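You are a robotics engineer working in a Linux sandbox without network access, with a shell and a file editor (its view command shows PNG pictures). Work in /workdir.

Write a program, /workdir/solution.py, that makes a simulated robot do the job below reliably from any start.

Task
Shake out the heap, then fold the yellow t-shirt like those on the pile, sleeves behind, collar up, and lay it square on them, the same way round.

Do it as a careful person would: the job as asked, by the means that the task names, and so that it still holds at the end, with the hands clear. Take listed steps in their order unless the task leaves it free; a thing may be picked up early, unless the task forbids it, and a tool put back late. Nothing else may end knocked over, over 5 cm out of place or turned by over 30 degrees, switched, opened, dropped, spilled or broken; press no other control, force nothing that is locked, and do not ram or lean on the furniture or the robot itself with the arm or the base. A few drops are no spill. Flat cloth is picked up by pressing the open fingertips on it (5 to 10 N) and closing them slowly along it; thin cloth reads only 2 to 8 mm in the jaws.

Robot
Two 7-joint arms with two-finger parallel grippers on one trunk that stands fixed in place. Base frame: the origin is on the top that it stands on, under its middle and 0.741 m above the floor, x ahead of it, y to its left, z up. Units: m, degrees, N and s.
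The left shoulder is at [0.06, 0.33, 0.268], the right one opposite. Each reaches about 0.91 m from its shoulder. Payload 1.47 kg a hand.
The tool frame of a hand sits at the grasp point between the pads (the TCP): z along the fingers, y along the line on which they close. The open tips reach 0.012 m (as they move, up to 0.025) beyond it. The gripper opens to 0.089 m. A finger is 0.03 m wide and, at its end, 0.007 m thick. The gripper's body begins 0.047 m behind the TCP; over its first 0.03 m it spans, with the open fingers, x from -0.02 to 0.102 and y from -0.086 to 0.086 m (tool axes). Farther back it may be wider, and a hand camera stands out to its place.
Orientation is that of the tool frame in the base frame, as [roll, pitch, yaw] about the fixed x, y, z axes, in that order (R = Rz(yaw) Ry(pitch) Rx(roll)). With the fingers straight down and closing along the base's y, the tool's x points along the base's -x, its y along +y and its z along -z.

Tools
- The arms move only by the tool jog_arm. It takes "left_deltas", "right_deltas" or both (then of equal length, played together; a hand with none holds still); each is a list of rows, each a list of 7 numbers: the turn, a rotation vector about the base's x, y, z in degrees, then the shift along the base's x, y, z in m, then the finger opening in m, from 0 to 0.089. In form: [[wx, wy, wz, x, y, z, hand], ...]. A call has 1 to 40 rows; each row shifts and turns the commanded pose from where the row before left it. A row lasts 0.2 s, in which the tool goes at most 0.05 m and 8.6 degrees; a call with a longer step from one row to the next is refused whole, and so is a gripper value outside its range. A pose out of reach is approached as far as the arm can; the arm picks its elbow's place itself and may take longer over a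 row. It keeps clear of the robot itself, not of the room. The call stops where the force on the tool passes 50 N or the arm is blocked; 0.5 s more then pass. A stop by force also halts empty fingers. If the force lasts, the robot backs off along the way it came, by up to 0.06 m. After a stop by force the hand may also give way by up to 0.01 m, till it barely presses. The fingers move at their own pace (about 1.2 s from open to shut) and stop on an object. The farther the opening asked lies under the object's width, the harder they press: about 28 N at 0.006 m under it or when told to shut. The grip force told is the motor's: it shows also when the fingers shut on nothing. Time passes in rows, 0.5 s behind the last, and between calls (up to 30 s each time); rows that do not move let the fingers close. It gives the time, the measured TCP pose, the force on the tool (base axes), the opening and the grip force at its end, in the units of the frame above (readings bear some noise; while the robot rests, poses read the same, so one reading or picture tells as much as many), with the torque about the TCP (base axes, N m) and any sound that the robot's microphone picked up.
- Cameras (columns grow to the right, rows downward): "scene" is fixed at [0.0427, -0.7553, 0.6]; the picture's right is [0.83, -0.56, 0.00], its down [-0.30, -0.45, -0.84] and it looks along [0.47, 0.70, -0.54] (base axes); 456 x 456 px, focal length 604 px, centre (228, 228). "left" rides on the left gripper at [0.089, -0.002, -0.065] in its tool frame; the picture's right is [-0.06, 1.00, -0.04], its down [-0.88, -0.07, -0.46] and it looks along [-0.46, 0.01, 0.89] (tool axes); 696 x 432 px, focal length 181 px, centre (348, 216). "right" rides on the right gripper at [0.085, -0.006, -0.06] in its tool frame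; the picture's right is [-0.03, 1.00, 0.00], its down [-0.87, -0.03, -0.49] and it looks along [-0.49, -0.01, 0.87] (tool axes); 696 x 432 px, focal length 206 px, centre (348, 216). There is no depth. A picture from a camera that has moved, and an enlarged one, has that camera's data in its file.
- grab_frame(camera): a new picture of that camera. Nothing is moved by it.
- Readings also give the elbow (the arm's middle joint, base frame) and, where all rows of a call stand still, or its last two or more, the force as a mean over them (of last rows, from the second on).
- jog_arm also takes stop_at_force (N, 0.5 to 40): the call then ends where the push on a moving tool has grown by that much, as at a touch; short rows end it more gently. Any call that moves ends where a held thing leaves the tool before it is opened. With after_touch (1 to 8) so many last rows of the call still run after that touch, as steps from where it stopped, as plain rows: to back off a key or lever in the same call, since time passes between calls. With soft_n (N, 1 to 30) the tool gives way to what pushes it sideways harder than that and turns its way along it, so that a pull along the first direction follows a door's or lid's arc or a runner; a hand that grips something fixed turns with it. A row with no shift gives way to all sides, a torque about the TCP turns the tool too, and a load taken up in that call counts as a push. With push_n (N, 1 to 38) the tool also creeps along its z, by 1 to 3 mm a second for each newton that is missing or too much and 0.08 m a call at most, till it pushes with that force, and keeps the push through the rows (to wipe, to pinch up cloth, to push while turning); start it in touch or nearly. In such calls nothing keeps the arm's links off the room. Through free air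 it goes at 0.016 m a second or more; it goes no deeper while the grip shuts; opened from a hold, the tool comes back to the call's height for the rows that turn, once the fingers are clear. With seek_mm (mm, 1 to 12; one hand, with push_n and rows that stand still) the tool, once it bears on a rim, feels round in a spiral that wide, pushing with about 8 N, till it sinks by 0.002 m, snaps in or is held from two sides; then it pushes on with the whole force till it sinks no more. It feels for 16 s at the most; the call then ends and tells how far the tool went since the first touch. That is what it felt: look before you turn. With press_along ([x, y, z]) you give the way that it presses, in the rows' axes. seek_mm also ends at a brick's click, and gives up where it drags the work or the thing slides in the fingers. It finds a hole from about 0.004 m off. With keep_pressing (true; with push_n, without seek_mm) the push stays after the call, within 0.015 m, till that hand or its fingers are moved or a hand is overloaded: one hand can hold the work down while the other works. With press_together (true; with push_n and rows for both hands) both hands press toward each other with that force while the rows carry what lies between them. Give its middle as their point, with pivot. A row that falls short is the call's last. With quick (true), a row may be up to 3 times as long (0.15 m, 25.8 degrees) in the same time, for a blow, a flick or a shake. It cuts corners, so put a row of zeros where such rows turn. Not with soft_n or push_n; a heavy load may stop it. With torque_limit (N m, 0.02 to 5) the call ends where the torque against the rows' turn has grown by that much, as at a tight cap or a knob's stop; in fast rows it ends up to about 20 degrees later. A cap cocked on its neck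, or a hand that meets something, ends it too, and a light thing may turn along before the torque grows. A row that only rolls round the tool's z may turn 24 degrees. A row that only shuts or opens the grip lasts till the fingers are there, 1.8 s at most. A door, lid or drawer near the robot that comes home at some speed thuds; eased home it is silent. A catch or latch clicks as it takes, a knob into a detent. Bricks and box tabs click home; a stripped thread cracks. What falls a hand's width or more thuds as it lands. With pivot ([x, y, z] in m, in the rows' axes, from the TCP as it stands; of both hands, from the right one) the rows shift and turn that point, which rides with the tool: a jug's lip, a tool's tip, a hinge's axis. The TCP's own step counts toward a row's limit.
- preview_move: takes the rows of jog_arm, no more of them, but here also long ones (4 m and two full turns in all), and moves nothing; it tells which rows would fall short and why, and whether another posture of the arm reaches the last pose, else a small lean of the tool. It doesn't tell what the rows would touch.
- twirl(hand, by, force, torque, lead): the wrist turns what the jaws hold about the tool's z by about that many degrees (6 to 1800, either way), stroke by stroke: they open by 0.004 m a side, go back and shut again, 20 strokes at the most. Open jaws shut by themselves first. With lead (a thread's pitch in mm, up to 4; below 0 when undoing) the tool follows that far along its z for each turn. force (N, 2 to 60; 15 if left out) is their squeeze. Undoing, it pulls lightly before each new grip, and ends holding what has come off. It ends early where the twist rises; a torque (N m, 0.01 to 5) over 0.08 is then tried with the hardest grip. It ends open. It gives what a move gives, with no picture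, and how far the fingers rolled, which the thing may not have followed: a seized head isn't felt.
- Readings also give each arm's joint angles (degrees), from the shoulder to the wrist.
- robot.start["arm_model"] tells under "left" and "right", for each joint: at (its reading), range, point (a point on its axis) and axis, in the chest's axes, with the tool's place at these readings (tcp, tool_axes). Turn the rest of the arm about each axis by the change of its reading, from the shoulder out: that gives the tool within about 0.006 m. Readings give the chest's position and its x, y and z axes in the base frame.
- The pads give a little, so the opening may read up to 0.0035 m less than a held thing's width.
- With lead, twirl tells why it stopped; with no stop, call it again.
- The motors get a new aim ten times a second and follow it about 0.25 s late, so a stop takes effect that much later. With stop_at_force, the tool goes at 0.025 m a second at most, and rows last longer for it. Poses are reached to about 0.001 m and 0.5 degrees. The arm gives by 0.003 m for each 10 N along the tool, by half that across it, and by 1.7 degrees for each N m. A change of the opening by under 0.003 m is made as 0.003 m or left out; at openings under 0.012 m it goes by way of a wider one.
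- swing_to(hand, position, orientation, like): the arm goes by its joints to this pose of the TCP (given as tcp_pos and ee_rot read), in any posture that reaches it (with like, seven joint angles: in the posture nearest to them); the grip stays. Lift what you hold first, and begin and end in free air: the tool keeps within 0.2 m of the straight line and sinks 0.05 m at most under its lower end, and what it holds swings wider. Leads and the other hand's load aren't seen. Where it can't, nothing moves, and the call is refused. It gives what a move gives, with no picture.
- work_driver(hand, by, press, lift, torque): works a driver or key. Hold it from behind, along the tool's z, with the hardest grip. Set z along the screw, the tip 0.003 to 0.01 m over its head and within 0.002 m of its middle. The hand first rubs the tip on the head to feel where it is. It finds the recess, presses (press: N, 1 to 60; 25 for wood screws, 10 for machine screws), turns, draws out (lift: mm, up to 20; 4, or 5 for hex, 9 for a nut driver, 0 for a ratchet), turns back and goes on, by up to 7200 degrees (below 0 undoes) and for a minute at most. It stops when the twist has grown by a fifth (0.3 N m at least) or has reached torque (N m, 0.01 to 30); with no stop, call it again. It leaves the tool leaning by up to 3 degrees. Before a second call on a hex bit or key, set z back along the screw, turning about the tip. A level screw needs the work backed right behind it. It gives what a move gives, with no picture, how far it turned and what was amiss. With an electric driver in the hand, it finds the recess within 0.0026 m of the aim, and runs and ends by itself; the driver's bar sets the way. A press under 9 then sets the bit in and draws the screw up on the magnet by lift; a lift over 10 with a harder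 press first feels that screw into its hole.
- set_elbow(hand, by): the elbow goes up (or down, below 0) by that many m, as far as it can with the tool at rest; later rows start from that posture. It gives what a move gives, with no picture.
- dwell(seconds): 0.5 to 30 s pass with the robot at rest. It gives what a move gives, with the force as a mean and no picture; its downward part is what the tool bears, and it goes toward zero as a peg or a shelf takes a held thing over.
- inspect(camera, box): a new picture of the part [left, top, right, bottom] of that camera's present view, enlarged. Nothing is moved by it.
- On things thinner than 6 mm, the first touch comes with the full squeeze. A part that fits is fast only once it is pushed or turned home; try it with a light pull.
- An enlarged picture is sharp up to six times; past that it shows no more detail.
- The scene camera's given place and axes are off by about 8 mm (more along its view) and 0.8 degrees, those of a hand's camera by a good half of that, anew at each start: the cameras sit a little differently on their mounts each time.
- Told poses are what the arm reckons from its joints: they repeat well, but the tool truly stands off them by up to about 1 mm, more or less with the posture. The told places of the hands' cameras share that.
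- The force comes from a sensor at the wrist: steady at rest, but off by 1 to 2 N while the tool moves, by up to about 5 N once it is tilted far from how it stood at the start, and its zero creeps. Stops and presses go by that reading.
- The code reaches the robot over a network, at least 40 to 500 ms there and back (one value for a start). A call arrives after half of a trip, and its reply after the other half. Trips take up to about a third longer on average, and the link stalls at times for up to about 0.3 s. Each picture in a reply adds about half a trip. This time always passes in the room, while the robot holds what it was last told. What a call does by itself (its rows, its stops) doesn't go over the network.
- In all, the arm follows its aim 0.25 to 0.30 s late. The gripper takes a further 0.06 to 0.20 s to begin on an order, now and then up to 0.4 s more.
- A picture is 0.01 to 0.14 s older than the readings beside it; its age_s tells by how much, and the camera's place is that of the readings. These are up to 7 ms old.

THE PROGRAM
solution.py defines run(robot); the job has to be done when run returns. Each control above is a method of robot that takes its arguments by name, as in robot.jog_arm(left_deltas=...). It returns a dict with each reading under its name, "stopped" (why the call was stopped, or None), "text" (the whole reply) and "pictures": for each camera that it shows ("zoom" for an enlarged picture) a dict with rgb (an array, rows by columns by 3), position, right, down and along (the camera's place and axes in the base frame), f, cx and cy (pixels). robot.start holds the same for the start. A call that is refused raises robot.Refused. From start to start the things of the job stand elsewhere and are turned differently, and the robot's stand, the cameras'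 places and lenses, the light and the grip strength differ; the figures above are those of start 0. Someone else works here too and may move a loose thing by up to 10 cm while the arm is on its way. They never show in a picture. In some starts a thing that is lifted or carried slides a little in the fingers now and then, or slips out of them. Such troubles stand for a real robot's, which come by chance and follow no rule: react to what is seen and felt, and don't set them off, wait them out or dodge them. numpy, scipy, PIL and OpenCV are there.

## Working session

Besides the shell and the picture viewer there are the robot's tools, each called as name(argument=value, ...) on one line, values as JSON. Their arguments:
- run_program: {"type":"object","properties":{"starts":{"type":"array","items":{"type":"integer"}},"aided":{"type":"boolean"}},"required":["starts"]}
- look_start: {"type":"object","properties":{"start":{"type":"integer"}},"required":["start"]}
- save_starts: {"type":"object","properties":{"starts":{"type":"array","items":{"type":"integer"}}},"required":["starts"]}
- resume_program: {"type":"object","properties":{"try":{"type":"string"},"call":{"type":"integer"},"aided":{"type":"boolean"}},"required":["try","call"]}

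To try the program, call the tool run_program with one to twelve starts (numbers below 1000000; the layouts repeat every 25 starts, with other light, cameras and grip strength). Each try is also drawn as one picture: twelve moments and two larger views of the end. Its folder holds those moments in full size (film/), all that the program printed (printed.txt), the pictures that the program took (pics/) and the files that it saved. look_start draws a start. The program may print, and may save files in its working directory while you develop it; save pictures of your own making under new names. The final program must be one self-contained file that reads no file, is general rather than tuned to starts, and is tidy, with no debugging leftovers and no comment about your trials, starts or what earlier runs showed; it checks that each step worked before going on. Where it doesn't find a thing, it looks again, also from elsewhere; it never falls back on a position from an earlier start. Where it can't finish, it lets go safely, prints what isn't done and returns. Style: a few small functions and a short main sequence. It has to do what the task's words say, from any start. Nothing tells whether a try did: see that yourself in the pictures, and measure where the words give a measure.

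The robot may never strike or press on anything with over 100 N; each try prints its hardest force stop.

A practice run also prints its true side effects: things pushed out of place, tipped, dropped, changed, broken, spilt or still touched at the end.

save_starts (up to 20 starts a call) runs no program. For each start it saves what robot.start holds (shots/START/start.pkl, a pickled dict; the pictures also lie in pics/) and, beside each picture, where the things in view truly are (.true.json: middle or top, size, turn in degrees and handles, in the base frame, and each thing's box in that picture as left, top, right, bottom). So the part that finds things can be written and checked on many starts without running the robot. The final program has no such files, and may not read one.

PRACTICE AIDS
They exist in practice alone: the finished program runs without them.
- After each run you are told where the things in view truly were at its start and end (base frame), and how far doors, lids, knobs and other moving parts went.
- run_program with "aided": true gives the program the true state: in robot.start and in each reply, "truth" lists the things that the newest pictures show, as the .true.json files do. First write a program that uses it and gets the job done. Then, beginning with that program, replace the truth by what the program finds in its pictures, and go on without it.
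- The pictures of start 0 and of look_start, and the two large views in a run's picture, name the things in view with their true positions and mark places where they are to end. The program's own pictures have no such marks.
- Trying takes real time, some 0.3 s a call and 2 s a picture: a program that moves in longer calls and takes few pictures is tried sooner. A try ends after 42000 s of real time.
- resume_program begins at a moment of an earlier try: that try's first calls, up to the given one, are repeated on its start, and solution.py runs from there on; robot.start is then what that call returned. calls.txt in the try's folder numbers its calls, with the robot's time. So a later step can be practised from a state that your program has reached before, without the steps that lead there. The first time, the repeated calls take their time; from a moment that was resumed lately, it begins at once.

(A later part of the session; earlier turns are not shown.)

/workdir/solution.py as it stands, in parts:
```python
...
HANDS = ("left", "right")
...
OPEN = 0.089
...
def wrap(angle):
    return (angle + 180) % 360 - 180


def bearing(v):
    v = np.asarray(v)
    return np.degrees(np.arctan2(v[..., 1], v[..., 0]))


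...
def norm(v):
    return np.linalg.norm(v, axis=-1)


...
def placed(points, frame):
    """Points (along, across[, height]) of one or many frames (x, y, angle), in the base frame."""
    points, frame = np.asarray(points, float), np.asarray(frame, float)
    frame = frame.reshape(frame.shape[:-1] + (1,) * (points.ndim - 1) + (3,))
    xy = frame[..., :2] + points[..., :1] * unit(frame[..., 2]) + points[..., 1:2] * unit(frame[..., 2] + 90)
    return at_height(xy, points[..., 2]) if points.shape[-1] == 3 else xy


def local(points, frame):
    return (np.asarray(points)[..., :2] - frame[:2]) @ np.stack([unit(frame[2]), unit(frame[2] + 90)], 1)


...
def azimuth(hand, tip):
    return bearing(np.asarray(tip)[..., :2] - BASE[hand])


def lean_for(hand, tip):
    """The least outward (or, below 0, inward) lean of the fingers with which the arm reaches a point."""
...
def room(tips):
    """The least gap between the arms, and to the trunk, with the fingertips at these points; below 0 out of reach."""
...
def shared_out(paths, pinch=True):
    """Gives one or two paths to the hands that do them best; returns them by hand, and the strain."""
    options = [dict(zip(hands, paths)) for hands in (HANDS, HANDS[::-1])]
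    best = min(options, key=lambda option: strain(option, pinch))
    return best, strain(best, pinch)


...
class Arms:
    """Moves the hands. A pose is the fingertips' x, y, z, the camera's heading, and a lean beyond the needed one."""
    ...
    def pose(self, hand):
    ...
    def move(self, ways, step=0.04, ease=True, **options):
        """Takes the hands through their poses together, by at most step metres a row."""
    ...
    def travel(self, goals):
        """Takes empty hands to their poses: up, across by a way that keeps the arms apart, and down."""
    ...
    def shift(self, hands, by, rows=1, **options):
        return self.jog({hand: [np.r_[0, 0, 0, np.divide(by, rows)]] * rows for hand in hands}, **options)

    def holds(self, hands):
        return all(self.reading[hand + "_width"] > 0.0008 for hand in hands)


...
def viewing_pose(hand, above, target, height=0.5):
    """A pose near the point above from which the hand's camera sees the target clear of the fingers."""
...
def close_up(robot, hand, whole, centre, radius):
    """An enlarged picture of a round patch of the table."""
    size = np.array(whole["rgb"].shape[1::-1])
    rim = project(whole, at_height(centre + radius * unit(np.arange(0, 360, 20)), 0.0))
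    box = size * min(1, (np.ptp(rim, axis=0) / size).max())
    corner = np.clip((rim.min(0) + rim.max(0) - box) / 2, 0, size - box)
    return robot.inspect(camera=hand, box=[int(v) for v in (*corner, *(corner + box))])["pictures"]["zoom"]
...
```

```bash
cd /workdir && cat dev/cam.py dev/table.py dev/u.py dev/m.py dev/t3.py && cat solution.py | tail -60
```

```text
# ---------------------------------------------------------------- pictures

def project(picture, points):
    """Columns and rows of base-frame points; far outside the picture for those behind the camera."""
    ray = np.asarray(points, float) - picture["position"]
    depth = np.maximum(ray @ picture["along"], 1e-3)[..., None]
    return np.stack([ray @ picture["right"], ray @ picture["down"]], -1) * picture["f"] / depth + [picture["cx"], picture["cy"]]


def viewing_pose(hand, above, target, height=0.5):
    """A pose near the point above from which the hand's camera sees the target clear of the fingers."""
    out = azimuth(hand, above)
    far = np.clip(norm(above - BASE[hand]) - 0.06, 0.25, 0.52)
    tip = at_height(BASE[hand] + far * unit(out), height)
    ahead = (target - BASE[hand]) @ unit(out) - far - 0.06
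    lean = 12 + 0.85 * np.degrees(np.arctan2(ahead, height + 0.11))
    return np.r_[tip, out, max(lean - lean_for(hand, tip), 0)]


def close_up(robot, hand, whole, centre, radius):
    """An enlarged picture of a round patch of the table."""
    size = np.array(whole["rgb"].shape[1::-1])
    rim = project(whole, at_height(centre + radius * unit(np.arange(0, 360, 20)), 0.0))
    box = size * min(1, (np.ptp(rim, axis=0) / size).max())
    corner = np.clip((rim.min(0) + rim.max(0) - box) / 2, 0, size - box)
    return robot.inspect(camera=hand, box=[int(v) for v in (*corner, *(corner + box))])["pictures"]["zoom"]


def grid(frame, half, cell):
    """The base-frame points of a square raster round a frame; rows run across it, columns along it."""
    steps = np.arange(-half, half + cell / 2, cell)
    return placed(np.stack(np.meshgrid(steps, steps), -1), frame)


def from_above(picture, points, height):
    """A hand picture's log colours at the points of a level raster, and where they are seen clear of the fingers."""
    points = at_height(points, height)
    pixels = (project(picture, points) - 0.5).astype(np.float32)
    colours = cv2.remap(picture["rgb"].astype(np.float32), pixels, None, cv2.INTER_LINEAR,
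                        borderMode=cv2.BORDER_REPLICATE)
    seen = np.all((pixels >= 0) & (pixels <= np.array(picture["rgb"].shape[1::-1]) - 1), -1)
    return np.log(colours + 12), seen & (pixels[..., 1] < picture["cy"] + 0.26 * picture["f"])


def blur(image, sigma):
    return cv2.GaussianBlur(np.asarray(image, np.float32), (0, 0), sigma)


def grown(mask, cells):
    """The mask grown by so many cells, or shrunk if below 0."""
    if cells < 0:
        return ~grown(~mask, -cells)
    return cv2.distanceTransform((~mask).astype(np.uint8), cv2.DIST_L2, 5) <= cells


def largest(mask):
    labels, count = ndimage.label(mask)
    return labels == 1 + np.argmax(np.bincount(labels.ravel())[1:]) if count else mask


def off_robot(points):
    """How far points of the table lie from the feet of the arms and of the trunk."""
    plates = [norm(np.maximum(np.abs(points[..., :2] - base) - [0.085, 0.068], 0)) for base in BASE.values()]
    return np.min(plates + [norm(points[..., :2]) - 0.06], 0)


def find_table(pictures, height):
    """The sides (nx, ny, d) of the part of the top that is seen, with n.p + d < 0 on it, and the angle of its grain."""
    points = grid([0.3, 0, 0], 0.9, 0.004)
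    ahead = points[..., 0] > 0.16
    wood, other, slopes = False, False, 0
    for picture in pictures:
        colours, seen = from_above(picture, points, height)
        light = blur(colours[..., :2].mean(-1), 1)
        dy, dx = np.gradient(light)
        dark = light < np.median(light[seen & ahead & (norm(points) < 0.45)]) - 0.55
        wood, other = wood | seen, other | seen & (dark | (np.hypot(dx, dy) > 0.1))
        slopes = slopes + seen * (dx + 1j * dy) ** 2 / (dx ** 2 + dy ** 2 + 1e-5)
    top = grown(largest(grown(wood & ~other & ahead, -5)), 6)
    feet = [base + [-0.08, side] for base in BASE.values() for side in (-0.06, 0.06)]
    sides = spatial.ConvexHull(np.vstack([points[top], feet])).equations
    return sides, np.degrees(np.angle(slopes[grown(top, -5)].sum())) / 2 + 90
import numpy as np, cv2, pickle, json
def proj(p, P):
    d=np.asarray(P,float)-p['position']; z=d@np.asarray(p['along'])
    return np.stack([p['cx']+p['f']*(d@np.asarray(p['right']))/z, p['cy']+p['f']*(d@np.asarray(p['down']))/z],-1), z
def ortho(p,z0=0,xr=(-0.3,0.9),yr=(-0.9,0.6),res=0.004):
    xs=np.arange(xr[1],xr[0],-res); ys=np.arange(yr[1],yr[0],-res)
    X,Y=np.meshgrid(xs,ys,indexing='ij')
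    uv,z=proj(p,np.stack([X,Y,np.full_like(X,z0)],-1))
    uv[z<=0.01]=-100
    uv=(uv-0.5).astype(np.float32)
    im=cv2.remap(p['rgb'],uv[...,0],uv[...,1],cv2.INTER_LINEAR)
    h,w=p['rgb'].shape[:2]
    ok=(uv[...,0]>=0)&(uv[...,0]<=w-1)&(uv[...,1]>=0)&(uv[...,1]<=h-1)
    return im,ok
def truth(i):
    T={}
    for c in ['scene','right','left']:
        for t in json.load(open(f'/workdir/shots/{i}/pics/000_{c}.true.json'))['things']:
            T[(t['name'],tuple(t['centre']))]=t
    return list(T.values())
import sys, cv2, numpy as np
# m.py out cols width files...
out,cols,w=sys.argv[1],int(sys.argv[2]),int(sys.argv[3])
ims=[]
for f in sys.argv[4:]:
    im=cv2.imread(f)
    if im is None: continue
    im=cv2.resize(im,(w,int(im.shape[0]*w/im.shape[1])),interpolation=cv2.INTER_AREA if w<im.shape[1] else cv2.INTER_CUBIC)
    lab='/'.join(x for x in f.replace('runs/','').replace('.png','').replace('.jpg','').split('/') if x not in('pics','film','','tmp'))
    cv2.putText(im,lab,(3,13),0,0.42,(0,0,0),3); cv2.putText(im,lab,(3,13),0,0.42,(255,255,255),1)
    ims.append(im)
rows=[]
for k in range(0,len(ims),cols):
    r=ims[k:k+cols]; h=max(i.shape[0] for i in r)
    R=np.zeros((h,w*cols,3),np.uint8)
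    for j,i in enumerate(r): R[:i.shape[0],j*w:(j+1)*w]=i
    rows.append(R)
cv2.imwrite(out,np.vstack(rows))
import glob,pickle,time
import numpy; numpy.set_printoptions(suppress=True)
for f in ['core','cam','table']: exec(open(f'/workdir/dev/{f}.py').read())
L=pickle.load(open('/workdir/dev/layouts.pkl','rb'))
half=np.array([[0,0],[0,.08],[0,.16],[.08,.16],[.16,.16],[.24,.16],[.24,.21],[.32,.245],[.385,.16],[.42,.06]])
OUT=np.vstack([half,half[::-1]*[1,-1]])
def free(l,P):
    S=l['sides']
    q=np.abs(local(P,l['pile']))-[.115,.095]
    return np.min([-(P@S[:,:2].T+S[:,2]).max(-1),off_robot(P),norm(np.maximum(q,0))+np.minimum(q.max(-1),0)],0)
def two(a,b,F,pinch=True,fixed=False):
    A,B=placed(a,F),placed(b,F)
    c=strain({'left':A,'right':B},pinch)
    return c if fixed else np.minimum(c,strain({'left':B,'right':A},pinch))
M=np.array([1,-1,1])
for n,l in sorted(L.items()):
    F=np.stack(np.meshgrid(np.arange(0.15,0.65,0.02),np.arange(-.45,.3,0.02),np.arange(-180,180,10),indexing='ij'),-1).reshape(-1,3)
    F[:,:2]-=0.21*unit(F[:,2])
    fr=free(l,placed(OUT,F)).min(-1)
    F,fr=F[fr>0.005],fr[fr>0.005]
    lay=np.array([[.47,.15,.47],[.22,.15,.24],[0.01,.15,0]])
    hem=np.array([[.012,.15,0],[.012,.09,.05],[.012,.03,.01]]); cuff=np.array([[.32,.21,0],[.32,.09,.1],[.32,-.03,.01]])
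    up=np.array([[.012,.075,0],[.2,.075,.17],[.39,.075,.01]])
    C=np.array([two(lay,lay*M,F,False),two(hem,cuff,F),two(hem*M,cuff*M,F),two(up,up*M,F)])
    tot=C.sum(0)+np.maximum(0.03-fr,0)*10
    s=f'{n:2d} {len(F):5d}'
    for sign in (1,-1):
        t=tot-C[0]+two(lay*(M if sign<0 else 1),lay*(M if sign>0 else 1),F,False,True)
        i=t.argmin()
        s+=f" | {np.round(F[i],2)} fr {fr[i]:.3f} tot {t[i]:.2f} {np.round(C[1:,i],2)}"
    print(s)
            return np.vstack([poses, np.r_[goals[hand][:3], poses[-1, 3:]]])

        options = [{"left": way("left", a), "right": way("right", b)} for a, b in ((0, 0), (1, 0), (0, 1), (1, 1))]
        best = max(options, key=lambda ways: min(room({h: w[1:-2, :3] for h, w in ways.items()}).min(), 0.06))
        return self.move(best, step=0.1, ease=False, quick=True)

    def shift(self, hands, by, rows=1, **options):
        return self.jog({hand: [np.r_[0, 0, 0, np.divide(by, rows)]] * rows for hand in hands}, **options)

    def holds(self, hands):
        return all(self.reading[hand + "_width"] > 0.0008 for hand in hands)


# ---------------------------------------------------------------- pictures

def project(picture, points):
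    """Columns and rows of base-frame points; far outside the picture for those behind the camera."""
    ray = np.asarray(points, float) - picture["position"]
    depth = np.maximum(ray @ picture["along"], 1e-3)[..., None]
    return np.stack([ray @ picture["right"], ray @ picture["down"]], -1) * picture["f"] / depth + [picture["cx"], picture["cy"]]


def viewing_pose(hand, above, target, height=0.5):
    """A pose near the point above from which the hand's camera sees the target clear of the fingers."""
    out = azimuth(hand, above)
    far = np.clip(norm(above - BASE[hand]) - 0.06, 0.25, 0.52)
    tip = at_height(BASE[hand] + far * unit(out), height)
    ahead = (target - BASE[hand]) @ unit(out) - far - 0.06
    lean = 12 + 0.85 * np.degrees(np.arctan2(ahead, height + 0.11))
    return np.r_[tip, out, max(lean - lean_for(hand, tip), 0)]


def close_up(robot, hand, whole, centre, radius):
    """An enlarged picture of a round patch of the table."""
    size = np.array(whole["rgb"].shape[1::-1])
    rim = project(whole, at_height(centre + radius * unit(np.arange(0, 360, 20)), 0.0))
    box = size * min(1, (np.ptp(rim, axis=0) / size).max())
    corner = np.clip((rim.min(0) + rim.max(0) - box) / 2, 0, size - box)
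    return robot.inspect(camera=hand, box=[int(v) for v in (*corner, *(corner + box))])["pictures"]["zoom"]
import pickle, os, json
def run(robot):
    A = Arms(robot)
    n = int(os.getcwd().split("start")[-1]) % 25
    heap = np.array([t for t in robot.start["truth"] if "neck" in t][0]["centre"][:2])
    piles = [t for t in robot.start["truth"] if "yaw" in t]
    pile = np.array(piles[0]["centre"][:2] if piles else [0.25, 0.17])
    D = {"truth": robot.start["truth"], "start": robot.start["pictures"]}
    def go(g):
        if not A.travel(g): print([l for l in A.reading["text"].split("\n") if "reach" in l], A.reading["stopped"])
    def shot(name, c=None, r=None, hands=HANDS):
        for h in hands:
            D[name, h] = w = robot.grab_frame(camera=h)["pictures"][h]
            if r: D[name + "z", h] = close_up(robot, h, w, c, r)
    go({"left": viewing_pose("left", np.array([0.42, 0.22]), np.array([0.45, 0.2]), 0.55), "right": viewing_pose("right", np.array([0.45, -0.25]), np.array([0.5, -0.25]), 0.55)})
    shot("survey", np.array([0.4, -0.1]), 0.36)
    go({"left": viewing_pose("left", pile + [0.03, 0.0], pile, 0.3), "right": viewing_pose("right", pile + [0.1, -0.33], pile, 0.35)})
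    shot("pile", pile, 0.2)
    go({"left": viewing_pose("left", heap + [-0.05, 0.35], heap, 0.45), "right": viewing_pose("right", heap, heap, 0.45)})
    shot("heap", heap, 0.22)
    pickle.dump(D, open("d.pkl", "wb"))
```

```bash
cd /workdir && cat dev/base.py; ls runs/008_start25 runs/008_start25/film runs/007_start25 runs/010_start25; cat runs/008_start25/calls.txt | cut -c1-150; cat runs/007_start25/calls.txt | cut -c1-150
```

```text
import time, pickle, os
import numpy as np, cv2
from scipy.spatial.transform import Rotation as Rot

HANDS = ("left", "right")
BASE = {"left": np.array([0.06, 0.33]), "right": np.array([0.06, -0.33])}
OPEN = 0.089
START = int(os.getcwd().split("start")[-1].split("_")[0]) if "start" in os.getcwd() else -1

def wrap(a): return (a + 180) % 360 - 180
def bearing(v): return np.degrees(np.arctan2(v[1], v[0]))
def unit(a): return np.array([np.cos(np.radians(a)), np.sin(np.radians(a))])

def tool_rot(q):
    """q = x y z heading leanx leany opening"""
    return Rot.from_rotvec([q[5], -q[4], 0], degrees=True) * Rot.from_euler("xz", [180, q[3]], degrees=True)

def pose(hand, p, heading=None, lean=(0, 0), w=0.0):
    az = bearing(np.array(p[:2]) - BASE[hand])
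    if heading is None: heading = az
    if np.isscalar(lean): lean = lean * unit(az)
    return np.r_[p, az + wrap(heading - az), lean, w]

def short(t):
    return {k: t[k] for k in ("own_corners", "neck", "lies_open", "top_z")}

class Arms:
    def __init__(s, robot):
        s.robot = robot
        s.q = {h: np.r_[np.zeros(6), 0.0 if robot.start[h + "_width"] < 0.02 else min(OPEN, robot.start[h + "_width"])] for h in HANDS}
        s.take(robot.start)
        s.T = robot.start.get("truth")
        s.t0 = time.time()
    def take(s, r):
        s.r = r
        for h in HANDS:
            R = Rot.from_euler("xyz", r[h + "_ee_rot"], degrees=True)
            z = R.apply([0, 0, 1])
            lean = np.degrees(np.arccos(np.clip(-z[2], -1, 1))) * unit(bearing(z))
            x = (Rot.from_rotvec([lean[1], -lean[0], 0], degrees=True).inv() * R).apply([1, 0, 0])
            s.q[h] = pose(h, r[h + "_tcp_pos"], bearing(x), lean, s.q[h][6])
        return r
    def jog(s, rows, **kw):
        t0 = time.time()
        for h in rows: s.q[h][6] = rows[h][-1][6]
        r = s.take(s.robot.jog_arm(**{h + "_deltas": np.asarray(v, float).tolist() for h, v in rows.items()}, **kw))
        print("jog %d %.0fs t=%.1f" % (len(list(rows.values())[0]), time.time() - t0, r["t"]), r["stopped"] or "", *[(h[0], r[h + "_tcp_pos"], r[h + "_wrist_force"], r[h + "_width"]) for h in rows])
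        for l in r["text"].split("\n"):
            if not l.startswith(("t:", "left_", "right_", "chest")) and "joints allow" not in l: print("   |", l[:200])
        return r
    def move(s, step=0.045, turn=8.0, **kw):
        """each hand: a pose or a list of poses (same count)"""
        ways = {h: np.vstack([s.q[h], kw.pop(h)]) for h in HANDS if h in kw}
        rows = {h: [] for h in ways}
        for k in range(len(list(ways.values())[0]) - 1):
            d = {h: w[k + 1] - w[k] for h, w in ways.items()}
            n = int(max(1, *[np.ceil(max(np.linalg.norm(v[3:6]) / turn, np.linalg.norm(v[:3]) / step)) for v in d.values()]))
            while True:
                part = {}
                for h, w in ways.items():
                    Q = np.linspace(w[k], w[k + 1], n + 1)
                    part[h] = [np.r_[(tool_rot(b) * tool_rot(a).inv()).as_rotvec(degrees=True), b[:3] - a[:3], w[k + 1][6]] for a, b in zip(Q, Q[1:])]
                if max(np.linalg.norm(r[:3]) for p in part.values() for r in p) <= turn * 1.05: break
                n += 1
            for h in ways: rows[h] += part[h]
        for k in range(0, len(list(rows.values())[0]), 40):
            r = s.jog({h: v[k:k + 40] for h, v in rows.items()}, **kw)
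            if r["stopped"]: break
        return r
    def fast(s, **kw):
        return s.move(step=0.11, turn=20, quick=True, **kw)
    def at(s, h, dx=0, dy=0, dz=0, w=None):
        q = s.q[h].copy(); q[:3] += [dx, dy, dz]
        if w is not None: q[6] = w
        return q
    def pinch(s, hands, push=6, wait=4, n=4):
        return s.jog({h: [[0] * 6 + [w] for w in [s.q[h][6]] * wait + list(np.linspace(s.q[h][6], 0, n + 1)[1:])] for h in hands}, push_n=push)
    def pic(s, cam, name=None, box=None):
        r = s.robot.grab_frame(camera=cam) if box is None else s.robot.inspect(camera=cam, box=box)
        p = r["pictures"][cam if box is None else "zoom"]
        if name: pickle.dump((p, r.get("truth")), open(name + ".pkl", "wb"))
        for t in r.get("truth") or []:
            if "neck" in t:
                s.shirt = t
                print("pic", cam, name, short(t))
        return p

def proj(p, P):
    d = np.asarray(P, float) - p['position']; z = d @ np.asarray(p['along'])
    return np.stack([p['cx'] + p['f'] * (d @ np.asarray(p['right'])) / z, p['cy'] + p['f'] * (d @ np.asarray(p['down'])) / z], -1)

def zoom_on(A, cam, p, c, r, name):
    uv = proj(p, [[c[0] + r * np.cos(a), c[1] + r * np.sin(a), 0.02] for a in np.arange(0, 6.28, 0.4)])
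    lo, hi = uv.min(0), uv.max(0)
    w = min(696, max(hi[0] - lo[0], (hi[1] - lo[1]) * 696 / 432)); size = np.array([w, w * 432 / 696])
    lo = np.clip((lo + hi - size) / 2, 0, [696, 432] - size)
    return A.pic(cam, name, [int(v) for v in (*lo, *(lo + size))])

RUN = int(os.path.basename(os.getcwd())[:3]) if "runs" in os.getcwd() else -1

def pair(c, ang, span, z, w=0.0):
    """ang: bearing from the right hand to the left hand; cameras outward or toward where the wrist allows"""
    out = {}
    for h, sg in (("left", 1), ("right", -1)):
        p = np.array(c[:2]) + sg * span / 2 * unit(ang)
        out[h] = pose(h, [*p, z], ang if sg > 0 else ang + 180, w=w)
    return out

def seq(*ps):
    return {h: [p[h] for p in ps] for h in ps[0]}

def release(A, hands=HANDS, w=0.04, up=0.1):
    A.jog({h: [[0, 0, 0, 0, 0, 0.002, w]] * 4 + [[0, 0, 0, 0, 0, up / 3, w]] * 3 for h in hands})

def shake(A, hands=HANDS, n=2, a=0.1):
    A.jog({h: [[0, 0, 0, 0, 0, a, 0], [0] * 7, [0, 0, 0, 0, 0, -a, 0], [0] * 7] * n for h in hands}, quick=True)

def look(A, name, c=(0.38, -0.22)):
    A.fast(left=pose("left", [0.3, 0.1, 0.5], 90, (0, 0), w=OPEN), right=pose("right", [0.3, -0.55, 0.5], -90, (0, 0), w=OPEN))
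    A.fast(left=pose("left", [0.3, 0.05, 0.5], 105, (0, 0), w=OPEN), right=pose("right", [0.3, -0.5, 0.5], -15, (12, 10), w=OPEN))
    for h in ("right",):
        p = A.pic(h)
        zoom_on(A, h, p, c, 0.3, name + h)
    A.pic("scene")
runs/007_start25:
aright.pkl
bright.pkl
calls.txt
film
film.png
pics
printed.txt
solution.py

runs/008_start25:
aright.pkl
bright.pkl
calls.txt
film
film.png
pics
printed.txt
solution.py

runs/008_start25/film:
00_14s.png
01_20s.png
02_24s.png
03_31s.png
04_31s.png
05_38s.png
06_43s.png
07_49s.png
08_49s.png
09_55s.png
10_56s.png
11_56s.png

runs/010_start25:
calls.txt
film
film.png
log.txt
pics
printed.txt
solution.py
1 3.4 s jog_arm
2 5.6 s jog_arm
3 14.1 s jog_arm
4 14.2 s grab_frame
5 14.3 s grab_frame
6 18.3 s jog_arm
7 20.4 s jog_arm
8 24.0 s jog_arm
9 24.2 s grab_frame
10 26.3 s jog_arm
11 28.5 s jog_arm
12 30.9 s jog_arm
13 30.9 s grab_frame
14 31.1 s inspect
15 31.2 s grab_frame
16 33.3 s jog_arm
17 35.8 s jog_arm
18 38.2 s jog_arm
19 41.4 s jog_arm
20 42.8 s jog_arm
21 42.9 s grab_frame
22 43.9 s jog_arm
23 49.2 s jog_arm
24 49.3 s grab_frame
25 52.2 s jog_arm
26 53.8 s jog_arm
27 55.3 s jog_arm
28 55.4 s grab_frame
29 55.6 s inspect
30 55.7 s grab_frame
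1 3.4 s jog_arm
2 5.6 s jog_arm
3 14.1 s jog_arm
4 14.2 s grab_frame
5 14.3 s grab_frame
6 18.3 s jog_arm
7 20.9 s jog_arm
8 25.2 s jog_arm
9 25.4 s grab_frame
10 28.2 s jog_arm
11 30.6 s jog_arm
12 32.2 s jog_arm
13 32.3 s grab_frame
14 32.4 s inspect
15 32.6 s grab_frame
16 35.1 s jog_arm
17 36.1 s jog_arm
18 38.8 s jog_arm
19 42.6 s jog_arm
20 44.3 s jog_arm
21 44.4 s grab_frame
22 46.4 s jog_arm
23 51.4 s jog_arm
24 51.5 s grab_frame
25 54.5 s jog_arm
26 56.9 s jog_arm
27 59.1 s jog_arm
28 59.2 s grab_frame
29 59.4 s inspect
30 59.5 s grab_frame
```

View /workdir/start0/pics/000_scene.png

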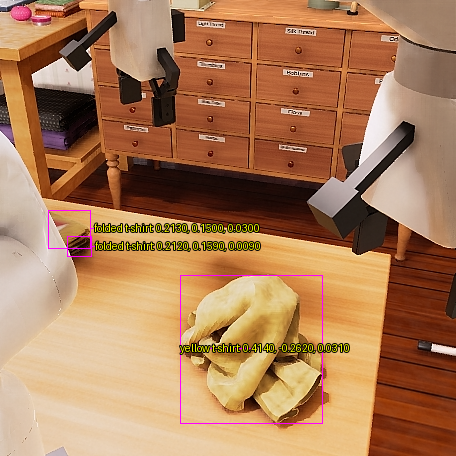

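```bash
cd /workdir && sed -n '/^def run/,$p' runs/008_start25/solution.py; grep -v '^   |' runs/008_start25/printed.txt | cut -c1-260; ls runs/008_start25/pics; python3 dev/m.py /tmp/a.png 2 696 runs/007_start25/pics/*zoom*.png runs/008_start25/pics/*zoom*.png
```

```text
def run(robot):
    A = Arms(robot)
    print(RUN, time.strftime("%H:%M:%S"))
    sg = 1 if RUN % 2 else -1
    if sg > 0:
        A.move(**pair([0.53, -0.22], 92, 0.42, 0.35))
        A.move(step=0.035, **seq(pair([0.46, -0.225], 92, 0.42, 0.27), pair([0.25, -0.235], 92, 0.42, 0.06), pair([0.21, -0.235], 92, 0.42, 0.035)))
    else:
        A.move(**pair([0.2, -0.2], 92, 0.42, 0.35))
        A.move(step=0.035, **seq(pair([0.25, -0.2], 92, 0.42, 0.27), pair([0.45, -0.18], 92, 0.42, 0.06), pair([0.49, -0.18], 92, 0.42, 0.035)))
    A.pic("scene")
    release(A)
    look(A, "a")
    a, b = sorted(np.array(A.shirt["own_corners"][:2])[:, :2], key=lambda p: -p[1])
    c, ang, span = (a + b) / 2, bearing(a - b), np.linalg.norm(a - b)
    A.fast(**pair(c, ang, span, 0.1, 0.04))
    A.move(**pair(c, ang, span, 0.028, 0.04))
    A.pinch(HANDS, wait=2, n=1)
    A.move(**seq(pair(c, ang, span, 0.1), pair([0.38, -0.2], 90, span, 0.5)))
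    shake(A, a=0.08)
    A.pic("scene")
    if sg > 0:
        A.move(**pair([0.22, -0.22], 90, span, 0.46))
        A.move(step=0.035, **seq(pair([0.26, -0.21], 90, span, 0.39), pair([0.55, -0.19], 90, span, 0.06), pair([0.59, -0.19], 90, span, 0.035)))
    else:
        A.move(**pair([0.56, -0.2], 90, span, 0.44))
        A.move(step=0.035, **seq(pair([0.53, -0.2], 90, span, 0.38), pair([0.23, -0.2], 100, span, 0.06), pair([0.19, -0.2], 100, span, 0.035)))
    A.pic("scene")
    release(A)
    look(A, "b")
    print(RUN, time.strftime("%H:%M:%S"))
8 16:09:18
jog 7 40s t=20.4  ('l', [0.1923, 0.0101, 0.3505], [0.1, -1.5, 0.0], 0.0041) ('r', [0.2075, -0.4096, 0.3497], [-0.3, 1.3, -0.2], 0.0049)
jog 14 66s t=24.0  ('l', [0.4824, 0.0295, 0.0353], [-0.3, -1.3, 0.6], 0.0041) ('r', [0.497, -0.3902, 0.0356], [-0.3, 1.2, 0.2], 0.0049)
pic scene None {'own_corners': [[0.221, -0.047, 0.001], [0.251, -0.342, 0.009], [0.496, -0.395, 0.011], [0.483, 0.024, 0.015]], 'neck': [0.403, -0.168, 0.003], 'lies_open': 0.64, 'top_z': 0.033}
jog 7 21s t=26.3  ('l', [0.4827, 0.0301, 0.1431], [0.2, -0.1, 0.2], 0.04) ('r', [0.4966, -0.3901, 0.1435], [0.1, -0.3, 0.4], 0.0397)
jog 4 2s t=28.5  ('l', [0.301, 0.0995, 0.4998], [0.1, -0.1, 0.1], 0.0887) ('r', [0.3012, -0.5505, 0.4996], [0.0, -0.1, -0.2], 0.0884)
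jog 4 2s t=30.9  ('l', [0.2987, 0.0505, 0.5001], [0.0, -0.1, 0.1], 0.0887) ('r', [0.2988, -0.4997, 0.5007], [0.0, 0.0, -0.2], 0.0884)
pic right None {'own_corners': [[0.223, -0.045, 0.001], [0.251, -0.343, 0.009], [0.494, -0.393, 0.004], [0.491, 0.022, 0.019]], 'neck': [0.4, -0.171, 0.0], 'lies_open': 0.66, 'top_z': 0.029}
pic right aright {'own_corners': [[0.223, -0.045, 0.001], [0.251, -0.343, 0.009], [0.494, -0.393, 0.004], [0.491, 0.022, 0.019]], 'neck': [0.4, -0.171, 0.0], 'lies_open': 0.66, 'top_z': 0.029}
pic scene None {'own_corners': [[0.223, -0.045, 0.001], [0.251, -0.343, 0.009], [0.494, -0.393, 0.004], [0.491, 0.022, 0.019]], 'neck': [0.4, -0.171, 0.0], 'lies_open': 0.66, 'top_z': 0.029}
jog 4 2s t=33.3  ('l', [0.2237, -0.0449, 0.0994], [0.2, 0.0, -0.2], 0.0397) ('r', [0.2511, -0.343, 0.0999], [0.0, 0.0, 0.3], 0.0397)
jog 2 6s t=35.8  ('l', [0.2232, -0.0456, 0.0296], [0.0, 0.0, 0.1], 0.0397) ('r', [0.2512, -0.3426, 0.0278], [-0.2, 0.1, -0.2], 0.0397)
jog 3 30s t=38.2  ('l', [0.224, -0.0461, 0.0255], [0.1, 0.4, 5.9], 0.0023) ('r', [0.2531, -0.3433, 0.0251], [-0.6, -0.7, 6.9], 0.0023)
jog 12 34s t=41.4  ('l', [0.3787, -0.0493, 0.4967], [0.0, -0.3, -0.3], 0.0023) ('r', [0.378, -0.3493, 0.4982], [-0.1, -0.1, -0.6], 0.0023)
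jog 8 17s t=42.8  ('l', [0.3787, -0.0492, 0.5142], [-0.2, -0.3, -0.4], 0.0023) ('r', [0.3786, -0.3488, 0.5782], [-0.1, 0.1, -0.6], 0.0023)
pic scene None {'own_corners': [[0.379, -0.061, 0.489], [0.378, -0.345, 0.567], [0.339, -0.397, 0.232], [0.384, -0.056, 0.174]], 'neck': [0.377, -0.285, 0.118], 'lies_open': 0.16, 'top_z': 0.567}
jog 6 12s t=43.9  ('l', [0.398, -0.0475, 0.5044], [0.1, -0.4, -0.2], 0.0023) ('r', [0.4086, -0.3492, 0.5548], [0.3, 0.6, -0.8], 0.0023)
jog 23 70s t=49.2  ('l', [0.1835, -0.0531, 0.0465], [0.1, -0.1, 0.1], 0.0023) ('r', [0.2415, -0.3473, 0.0514], [0.1, 0.5, 0.1], 0.0023)
pic scene None {'own_corners': [[0.186, -0.064, 0.021], [0.241, -0.343, 0.04], [0.51, -0.383, 0.005], [0.463, 0.021, 0.014]], 'neck': [0.463, -0.201, 0.001], 'lies_open': 0.76, 'top_z': 0.04}
jog 7 16s t=52.2  ('l', [0.1838, -0.0538, 0.1539], [0.1, 0.0, 0.2], 0.0397) ('r', [0.241, -0.3475, 0.1591], [0.1, 0.0, -0.2], 0.0403)
jog 4 1s t=53.8  ('l', [0.2998, 0.101, 0.5007], [0.2, -0.1, 0.8], 0.0887) ('r', [0.3005, -0.5499, 0.4998], [0.1, 0.2, -0.3], 0.0887)
jog 4 1s t=55.3  ('l', [0.2997, 0.0494, 0.4996], [-0.3, 0.2, -0.1], 0.0887) ('r', [0.3001, -0.4998, 0.4997], [-0.1, 0.0, 0.0], 0.0887)
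pic right None {'own_corners': [[0.181, -0.066, 0.009], [0.212, -0.355, 0.014], [0.51, -0.383, 0.005], [0.463, 0.021, 0.014]], 'neck': [0.463, -0.201, 0.001], 'lies_open': 0.78, 'top_z': 0.033}
pic right bright {'own_corners': [[0.181, -0.066, 0.009], [0.212, -0.355, 0.014], [0.51, -0.383, 0.005], [0.463, 0.021, 0.014]], 'neck': [0.463, -0.201, 0.001], 'lies_open': 0.78, 'top_z': 0.033}
pic scene None {'own_corners': [[0.181, -0.066, 0.009], [0.212, -0.355, 0.014], [0.51, -0.383, 0.005], [0.463, 0.021, 0.014]], 'neck': [0.463, -0.201, 0.001], 'lies_open': 0.78, 'top_z': 0.033}
8 16:14:49
014_scene.json
014_scene.png
019_right.json
019_right.png
020_zoom.json
020_zoom.png
021_scene.json
021_scene.png
028_scene.json
028_scene.png
032_scene.json
032_scene.png
037_right.json
037_right.png
038_zoom.json
038_zoom.png
039_scene.json
039_scene.png
```

View /tmp/a.png

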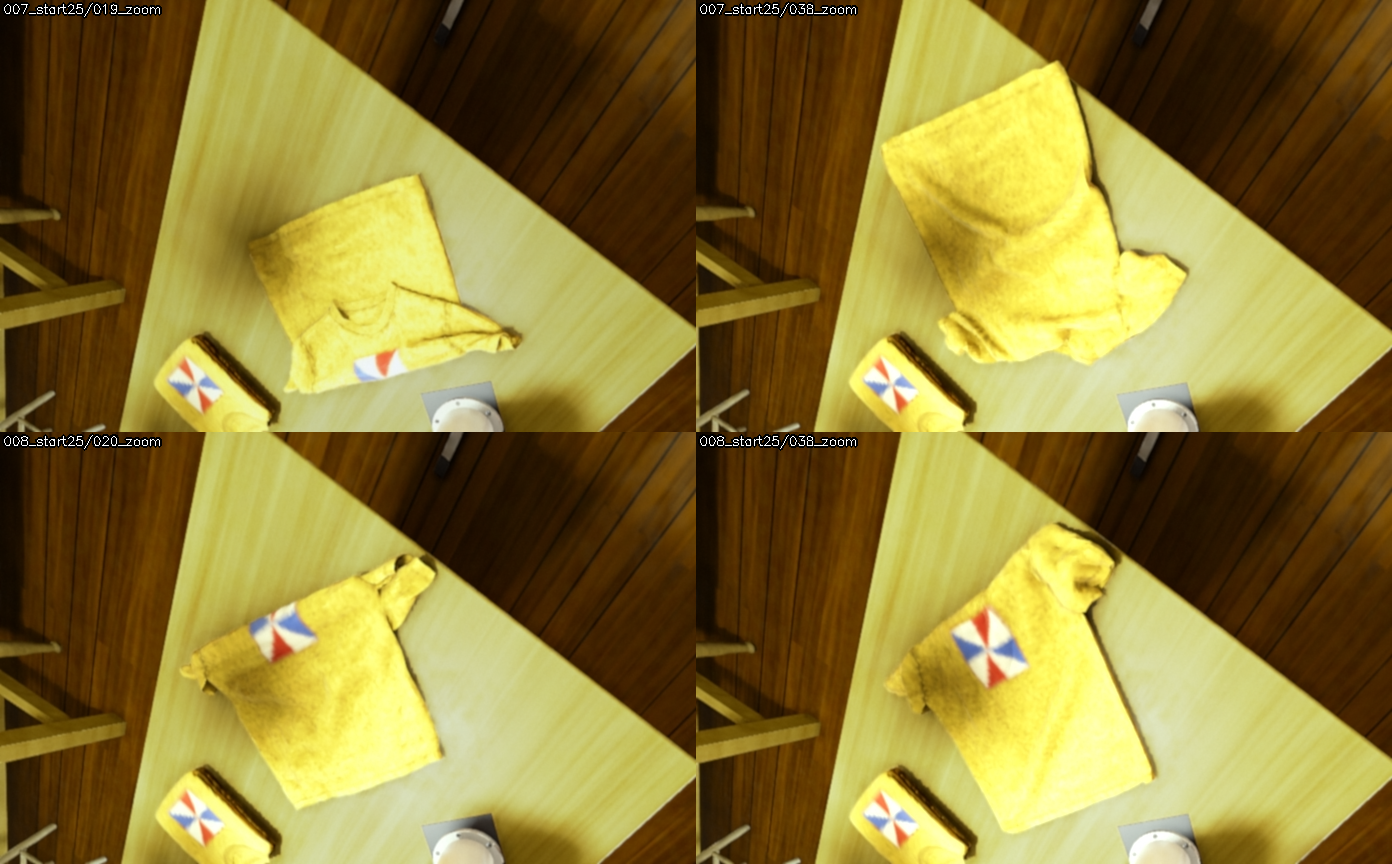

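```bash
cd /workdir && python3 - <<'E'
import pickle,numpy as np
s=pickle.load(open('shots/0/start.pkl','rb'))
for j in s['arm_model']['left']:
    print(j, s['arm_model']['left'][j] if isinstance(s['arm_model']['left'],dict) else '')
L=pickle.load(open('dev/layouts.pkl','rb'))
for n,l in sorted(L.items()): print(n,np.round(l['pile'],2),np.round(l['shirt']['centre'][:2],2) if 'shirt' in l else l.keys())
E
python3 dev/t3.py 2>&1 | head -3
```

```text
at [44.73, 2.89, 3.51, 101.94, -0.19, 75.17, -131.73]
range [[-175.0, 175.0], [-116.0, 118.0], [-175.0, 175.0], [-3.0, 181.0], [-175.0, 175.0], [-95.0, 178.0], [-175.0, 175.0]]
point [[0.06, 0.33, 0.0], [0.06, 0.33, 0.0], [0.0705, 0.3196, 0.2927], [0.1054, 0.2805, 0.29], [0.3391, 0.0187, 0.2774], [0.3391, 0.0187, 0.2774], [0.3898, -0.038, 0.1804]]
axis [[0.0, 0.0, -1.0], [0.7038, 0.7104, 0.0], [-0.0358, 0.0354, -0.9987], [0.7458, 0.6661, -0.0031], [-0.6434, 0.7215, 0.2557], [0.7464, 0.6655, 0.0001], [-0.0003, 0.0001, 1.0]]
slides [False, False, False, False, False, False, False]
tcp [0.3898, -0.038, 0.0306]
tool_axes [[-1.0, 0.0002, -0.0003], [0.0002, 1.0, -0.0001], [0.0003, -0.0001, -1.0]]
0 [2.10e-01 1.50e-01 2.03e+02] [ 0.41 -0.26]
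1 [2.90e-01 1.30e-01 1.97e+02] [ 0.46 -0.3 ]
2 [3.80e-01 1.90e-01 2.05e+02] [ 0.26 -0.28]
3 [2.20e-01 2.00e-01 2.02e+02] [ 0.48 -0.18]
4 [2.20e-01 7.00e-02 1.92e+02] [ 0.39 -0.27]
5 [2.50e-01 1.10e-01 2.49e+02] [ 0.4  -0.38]
6 [4.40e-01 1.10e-01 1.54e+02] [ 0.31 -0.42]
7 [3.20e-01 7.00e-02 2.43e+02] [ 0.56 -0.26]
8 [2.80e-01 6.00e-02 2.02e+02] [ 0.55 -0.36]
9 [3.50e-01 1.90e-01 2.12e+02] [ 0.58 -0.29]
10 [2.80e-01 1.20e-01 2.07e+02] [ 0.53 -0.3 ]
11 [2.20e-01 2.00e-01 2.28e+02] [ 0.52 -0.24]
12 [2.6e-01 1.6e-01 2.4e+02] [ 0.51 -0.23]
13 [  0.26   0.25 226.  ] [ 0.42 -0.15]
15 [2.90e-01 1.70e-01 2.03e+02] [ 0.61 -0.24]
16 [1.70e-01 1.80e-01 2.32e+02] [ 0.34 -0.31]
17 [3.1e-01 1.3e-01 2.2e+02] [ 0.5  -0.27]
18 [2.30e-01 9.00e-02 2.23e+02] [ 0.44 -0.33]
19 [3.00e-01 1.80e-01 2.16e+02] [ 0.53 -0.24]
20 [4.80e-01 1.60e-01 1.75e+02] [ 0.37 -0.19]
21 [2.6e-01 8.0e-02 2.3e+02] [ 0.5  -0.35]
22 [5.00e-01 1.40e-01 1.53e+02] [ 0.29 -0.36]
23 [3.4e-01 1.0e-01 2.3e+02] [ 0.58 -0.27]
24 [2.60e-01 2.30e-01 2.32e+02] [ 0.52 -0.18]
 0   240 | [  0.28   0.03 -60.  ] fr 0.026 tot 0.62 [0.   0.09 0.29] | [  0.59  -0.22 160.  ] fr 0.005 tot 0.77 [0.37 0.   0.15]
 1   243 | [ 0.13  0.02 20.  ] fr 0.006 tot 0.62 [0.19 0.01 0.11] | [   0.6     0.07 -130.  ] fr 0.005 tot 1.45 [0.09 0.   0.98]
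 2   324 | [ 0.15  0.01 30.  ] fr 0.006 tot 0.77 [0.3  0.   0.11] | [   0.58    0.19 -170.  ] fr 0.010 tot 1.33 [0.   0.43 0.68]
```

```bash
cd /workdir && cat > dev/hold.py <<'E'

    def pinch(self, poses, opening, force=6):
        """Presses the open fingertips on the cloth at these poses and closes them; tells whether all hold some."""
        self.opening.update(dict.fromkeys(poses, opening))
        self.travel({hand: pose + [0, 0, 0.05, 0, 0] for hand, pose in poses.items()})
        self.move({hand: self.pose(hand) * [0, 0, 0, 1, 0] + np.r_[pose[:3], 0, 0] + [0, 0, 0.006, 0, 0] for hand, pose in poses.items()}, ease=False, step=0.025)
        self.opening.update(dict.fromkeys(poses, 0.0))
        self.jog({hand: [[0] * 6 + [width] for width in (opening, opening, 0)] for hand in poses}, push_n=force)
        return self.holds(poses)

    def follow(self, paths, **options):
        """Moves through poses whose headings count on from the present one."""
        ways = {}
        for hand, path in paths.items():
            ways[hand] = np.array(path, float)
            ways[hand][:, 3] = np.unwrap(np.r_[self.pose(hand)[3], ways[hand][:, 3]], period=360)[1:]
        return self.move(ways, **options) and self.holds(paths)

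    def release(self, hands, opening=0.035):
        self.opening.update(dict.fromkeys(hands, opening))
        self.jog({hand: [[0, 0, 0, 0, 0, up] for up in [0.002] * 4 + [0.03] * 3] for hand in hands})


def posed(paths):
    """Poses for two fingertip paths, with the jaws closing square to the line between the hands."""
    line = paths["left"] - paths["right"]
    poses = {}
    for hand, outward in zip(HANDS, (0, 180)):
        out = azimuth(hand, paths[hand])
        rolls = [np.unwrap(wrap(bearing(line) + outward + flip - out), period=360) for flip in (0, 180)]
        roll = rolls[0] if norm(line).min() < 0.26 else min(rolls, key=lambda r: np.abs(r).max())
        poses[hand] = np.c_[paths[hand], out + roll, 0 * out]
    return poses
E
cat > dev/dbg.py <<'E'


import os, pickle, time
START = int(os.getcwd().split("start")[-1].split("_")[0]) if "start" in os.getcwd() else -1
DATA = {}
def log(*a):
    with open("log.txt", "a") as f: print(*a, file=f)
_jog = Arms.jog
def jog(self, rows, **o):
    t = time.time()
    ok = _jog(self, rows, **o)
    r = self.reading
    log("jog", len(next(iter(rows.values()))), o, "%.0fs t=%.1f" % (time.time() - t, r["t"]), *[(h[0], np.round(self.pose(h), 3).tolist(), r[h + "_wrist_force"], r[h + "_width"]) for h in rows])
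    if not ok:
        m = "STOP t=%.1f %s %s" % (r["t"], r["stopped"], [l[:160] for l in r["text"].split("\n") if "reach" in l])
        log(m); print(m)
    return ok
Arms.jog = jog
def keep(name, value):
    DATA[name] = value
    pickle.dump(DATA, open("d.pkl", "wb"))
E
cat > dev/x1.py <<'E'

M = np.array([1, -1, 1])
def look(A, name, centre, radius=0.3, height=0.48):
    centre = np.array(centre[:2])
    side = np.array([-0.05, 0.36])
    near = "right" if centre[1] < 0.03 else "left"
    A.opening.update(dict.fromkeys(HANDS, OPEN))
    A.travel({h: viewing_pose(h, centre + (0 if h == near else side * [1, 1 if h == "left" else -1]), centre, height) for h in HANDS})
    P = {}
    for h in HANDS:
        r = A.robot.grab_frame(camera=h)
        P[h] = close_up(A.robot, h, r["pictures"][h], centre, radius)
    T = [t for t in r["truth"] if "neck" in t][0]
    keep(name, (P, T))
    cv2.imwrite("v_%s.png" % name, P[near]["rgb"][..., ::-1])
    log(name, T)
    print(name, T["lies_open"], T["top_z"])
    return T

def both(points, frame, pinch=True):
    points = np.array(points, float)
    paths, cost = shared_out([placed(points, frame), placed(points * M, frame)], pinch)
    log("strain", cost)
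    return paths

def shake(A, a=0.08):
    A.jog({h: [[0, 0, 0, 0, 0, a], [0] * 6, [0, 0, 0, 0, 0, -a], [0] * 6] * 2 for h in HANDS}, quick=True)

def frame_of(T):
    hem = np.array(T["own_corners"][:2])[:, :2]
    mid = hem.mean(0)
    return np.r_[mid, bearing(np.array(T["neck"][:2]) - mid)]

def fold(A, paths, opening=0.026, step=0.03):
    poses = posed(paths)
    print("held", A.pinch({h: p[0] for h, p in poses.items()}, opening), [A.reading[h + "_width"] for h in HANDS])
    A.follow({h: p[1:] for h, p in poses.items()}, step=step)
    A.release(HANDS)

def flatten(A, V):
    A.opening.update(dict.fromkeys(HANDS, 0.0))
    A.travel({"right": np.array([0.3, -0.42, 0.03, -20, 0])})
    A.shift(["right"], [0, 0, -0.05], rows=10, stop_at_force=4)
    z = A.pose("right")[2]
    print("z", z)
    Z = np.array([0, 0, z])
    A.pinch({"left": np.array([0.428, -0.162, z + 0.02, 75, 0]), "right": np.array([0.392, -0.366, z + 0.02, -100, 0])}, 0.04)
    F = np.array([0.59, -0.21, 160.0])
    up = posed(both([[0.2, 0.105, 0.12], [0.15, 0.205, 0.38]] + Z, F))
    up["left"][:, 3], up["right"][:, 3] = 70, -110
    A.follow(up)
    shake(A)
    way = posed(both([[0.07, 0.205, 0.33], [0.15, 0.205, 0.25], [0.36, 0.205, 0.04], [0.40, 0.205, 0.012]] + Z, F))
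    way["left"][:, 3], way["right"][:, 3] = 70, -110
    A.follow(way)
    A.release(HANDS)
    T = look(A, "a", placed([0.2, 0], F))
    hem = np.array(T["own_corners"][:2])[:, :2]
    half = norm(hem[0] - hem[1]) / 2 - 0.004
    F1 = frame_of(T)
    F1[2] += wrap(2 * (bearing(hem[0] - hem[1]) + 90 - F1[2])) / 2
    pick = both([[0.004, half, 0.002], [0.02, half, 0.15]] + Z, F1)
    s0 = [0.42, 0.45, 0.48][V % 3]
    lay = both([[0.25, half, 0.5], [s0, half, 0.46], [s0 - 0.09, half, 0.40], [0.04, half, 0.04], [0.0, half, 0.008]] + Z, F, False)
    poses = posed({h: np.vstack([pick[h], lay[h]]) for h in HANDS})
    A.pinch({h: p[0] for h, p in poses.items()}, 0.028)
    A.follow({h: p[1:3] for h, p in poses.items()})
    shake(A)
    A.follow({h: p[3:4] for h, p in poses.items()})
    A.shift(HANDS, [0, 0, 0], rows=3)
    A.robot.grab_frame(camera="scene")
    A.follow({h: p[4:] for h, p in poses.items()}, step=0.035 if V < 3 else 0.048)
    A.release(HANDS)
    return look(A, "b", placed([0.2, 0], F)), Z

def run(robot):
    A = Arms(robot)
    V = START // 25 % 6
    T, Z = flatten(A, V)
    F = frame_of(T)
    for k, side in enumerate((1, -1)):
        C = local(np.array(T["own_corners"]), F) * [1, side]
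        hem, cuff = C[:2][C[:2, 1].argmax()] + [0.008, -0.004], C[2:][C[2:, 1].argmax()]
        if V % 2: cuff = cuff + [0.025, -0.005]
        paths = []
        for p in (hem, cuff):
            d = p[1] - 0.088
            paths.append(placed((np.array([[p[0], p[1], 0.002], [p[0], 0.088 + 0.5 * d, 0.6 * d], [p[0], 0.088, 0.8 * d], [p[0], 0.088 - 0.5 * d, 0.55 * d], [p[0], 0.088 - d, 0.01]]) + Z) * [1, side, 1], F))
        paths, cost = shared_out(paths)
        print("side", np.round(hem, 3), np.round(cuff, 3), round(float(cost), 2))
        fold(A, paths)
        T = look(A, "cd"[k], placed([0.2, 0], F))
    if V < 3:
        fold(A, both([[0.006, 0.065, 0.005], [0.1, 0.065, 0.12], [0.195, 0.065, 0.16], [0.29, 0.065, 0.11], [0.385, 0.065, 0.018]] + Z, F), 0.03)
    else:
        fold(A, both([[0.395, 0.065, 0.005], [0.3, 0.065, 0.12], [0.195, 0.065, 0.17], [0.09, 0.065, 0.11], [-0.015, 0.065, 0.016]] + Z, F), 0.03)
    T = look(A, "e", placed([0.2, 0], F))
E
cat > dev/mk.sh <<'E'
#!/bin/bash
cd /workdir/dev; cat $(for f in "$@"; do echo $f.py; done) > ../solution.py; python3 -c "import sys; sys.path.insert(0,'/workdir'); import solution"
E
chmod +x dev/mk.sh; dev/mk.sh core hold cam table dbg x1
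python3 - <<'E'
import sys; sys.path.insert(0,'/workdir')
import os; os.chdir('/tmp')
from solution import *
F=np.array([0.59,-0.21,160.])
for pts in ([[0.07, 0.205, 0.33], [0.15, 0.205, 0.25], [0.36, 0.205, 0.04], [0.40, 0.205, 0.012]],[[.25,.15,.58],[.48,.15,.46],[.42,.15,.46],[0,.15,0]],[[0,.065,0],[.39,.065,0]]):
    p=both(pts,F); print({h:(np.round(v,2).tolist(),np.round(lean_for(h,v))) for h,v in p.items()}, room(p))
E
```

```text
{'right': ([[0.45, -0.38, 0.33], [0.38, -0.35, 0.25], [0.18, -0.28, 0.04], [0.14, -0.27, 0.01]], array([  0.,   0., -16., -23.])), 'left': ([[0.59, 0.01, 0.33], [0.52, 0.03, 0.25], [0.32, 0.11, 0.04], [0.28, 0.12, 0.01]], array([2., 0., 0., 0.]))} [0.20471939 0.18997638 0.1904736  0.18594764]
{'right': ([[0.3, -0.27, 0.58], [0.09, -0.19, 0.46], [0.14, -0.21, 0.46], [0.54, -0.35, 0.0]], array([0., 0., 0., 0.])), 'left': ([[0.41, 0.02, 0.58], [0.19, 0.1, 0.46], [0.25, 0.07, 0.46], [0.64, -0.07, 0.0]], array([18.,  0.,  0.,  0.]))} [0.17806388 0.11132476 0.14332328 0.19      ]
{'right': ([[0.57, -0.27, 0.0], [0.2, -0.14, 0.0]], array([0., 0.])), 'left': ([[0.61, -0.15, 0.0], [0.25, -0.02, 0.0]], array([5., 0.]))} [0.02362556 0.02      ]
```

```bash
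cd /workdir && python3 - <<'E'
s=open('dev/x1.py').read()
s=s.replace("F = np.array([0.59, -0.21, 160.0])","F = np.array([0.61, -0.21, 182.0])")
s=s.replace("    s0 = [0.42","    F = np.array([0.59, -0.215, 168.0])\n    s0 = [0.42")
open('dev/x1.py','w').write(s)
E
dev/mk.sh core hold cam table dbg x1
```

```text
(no output)
```

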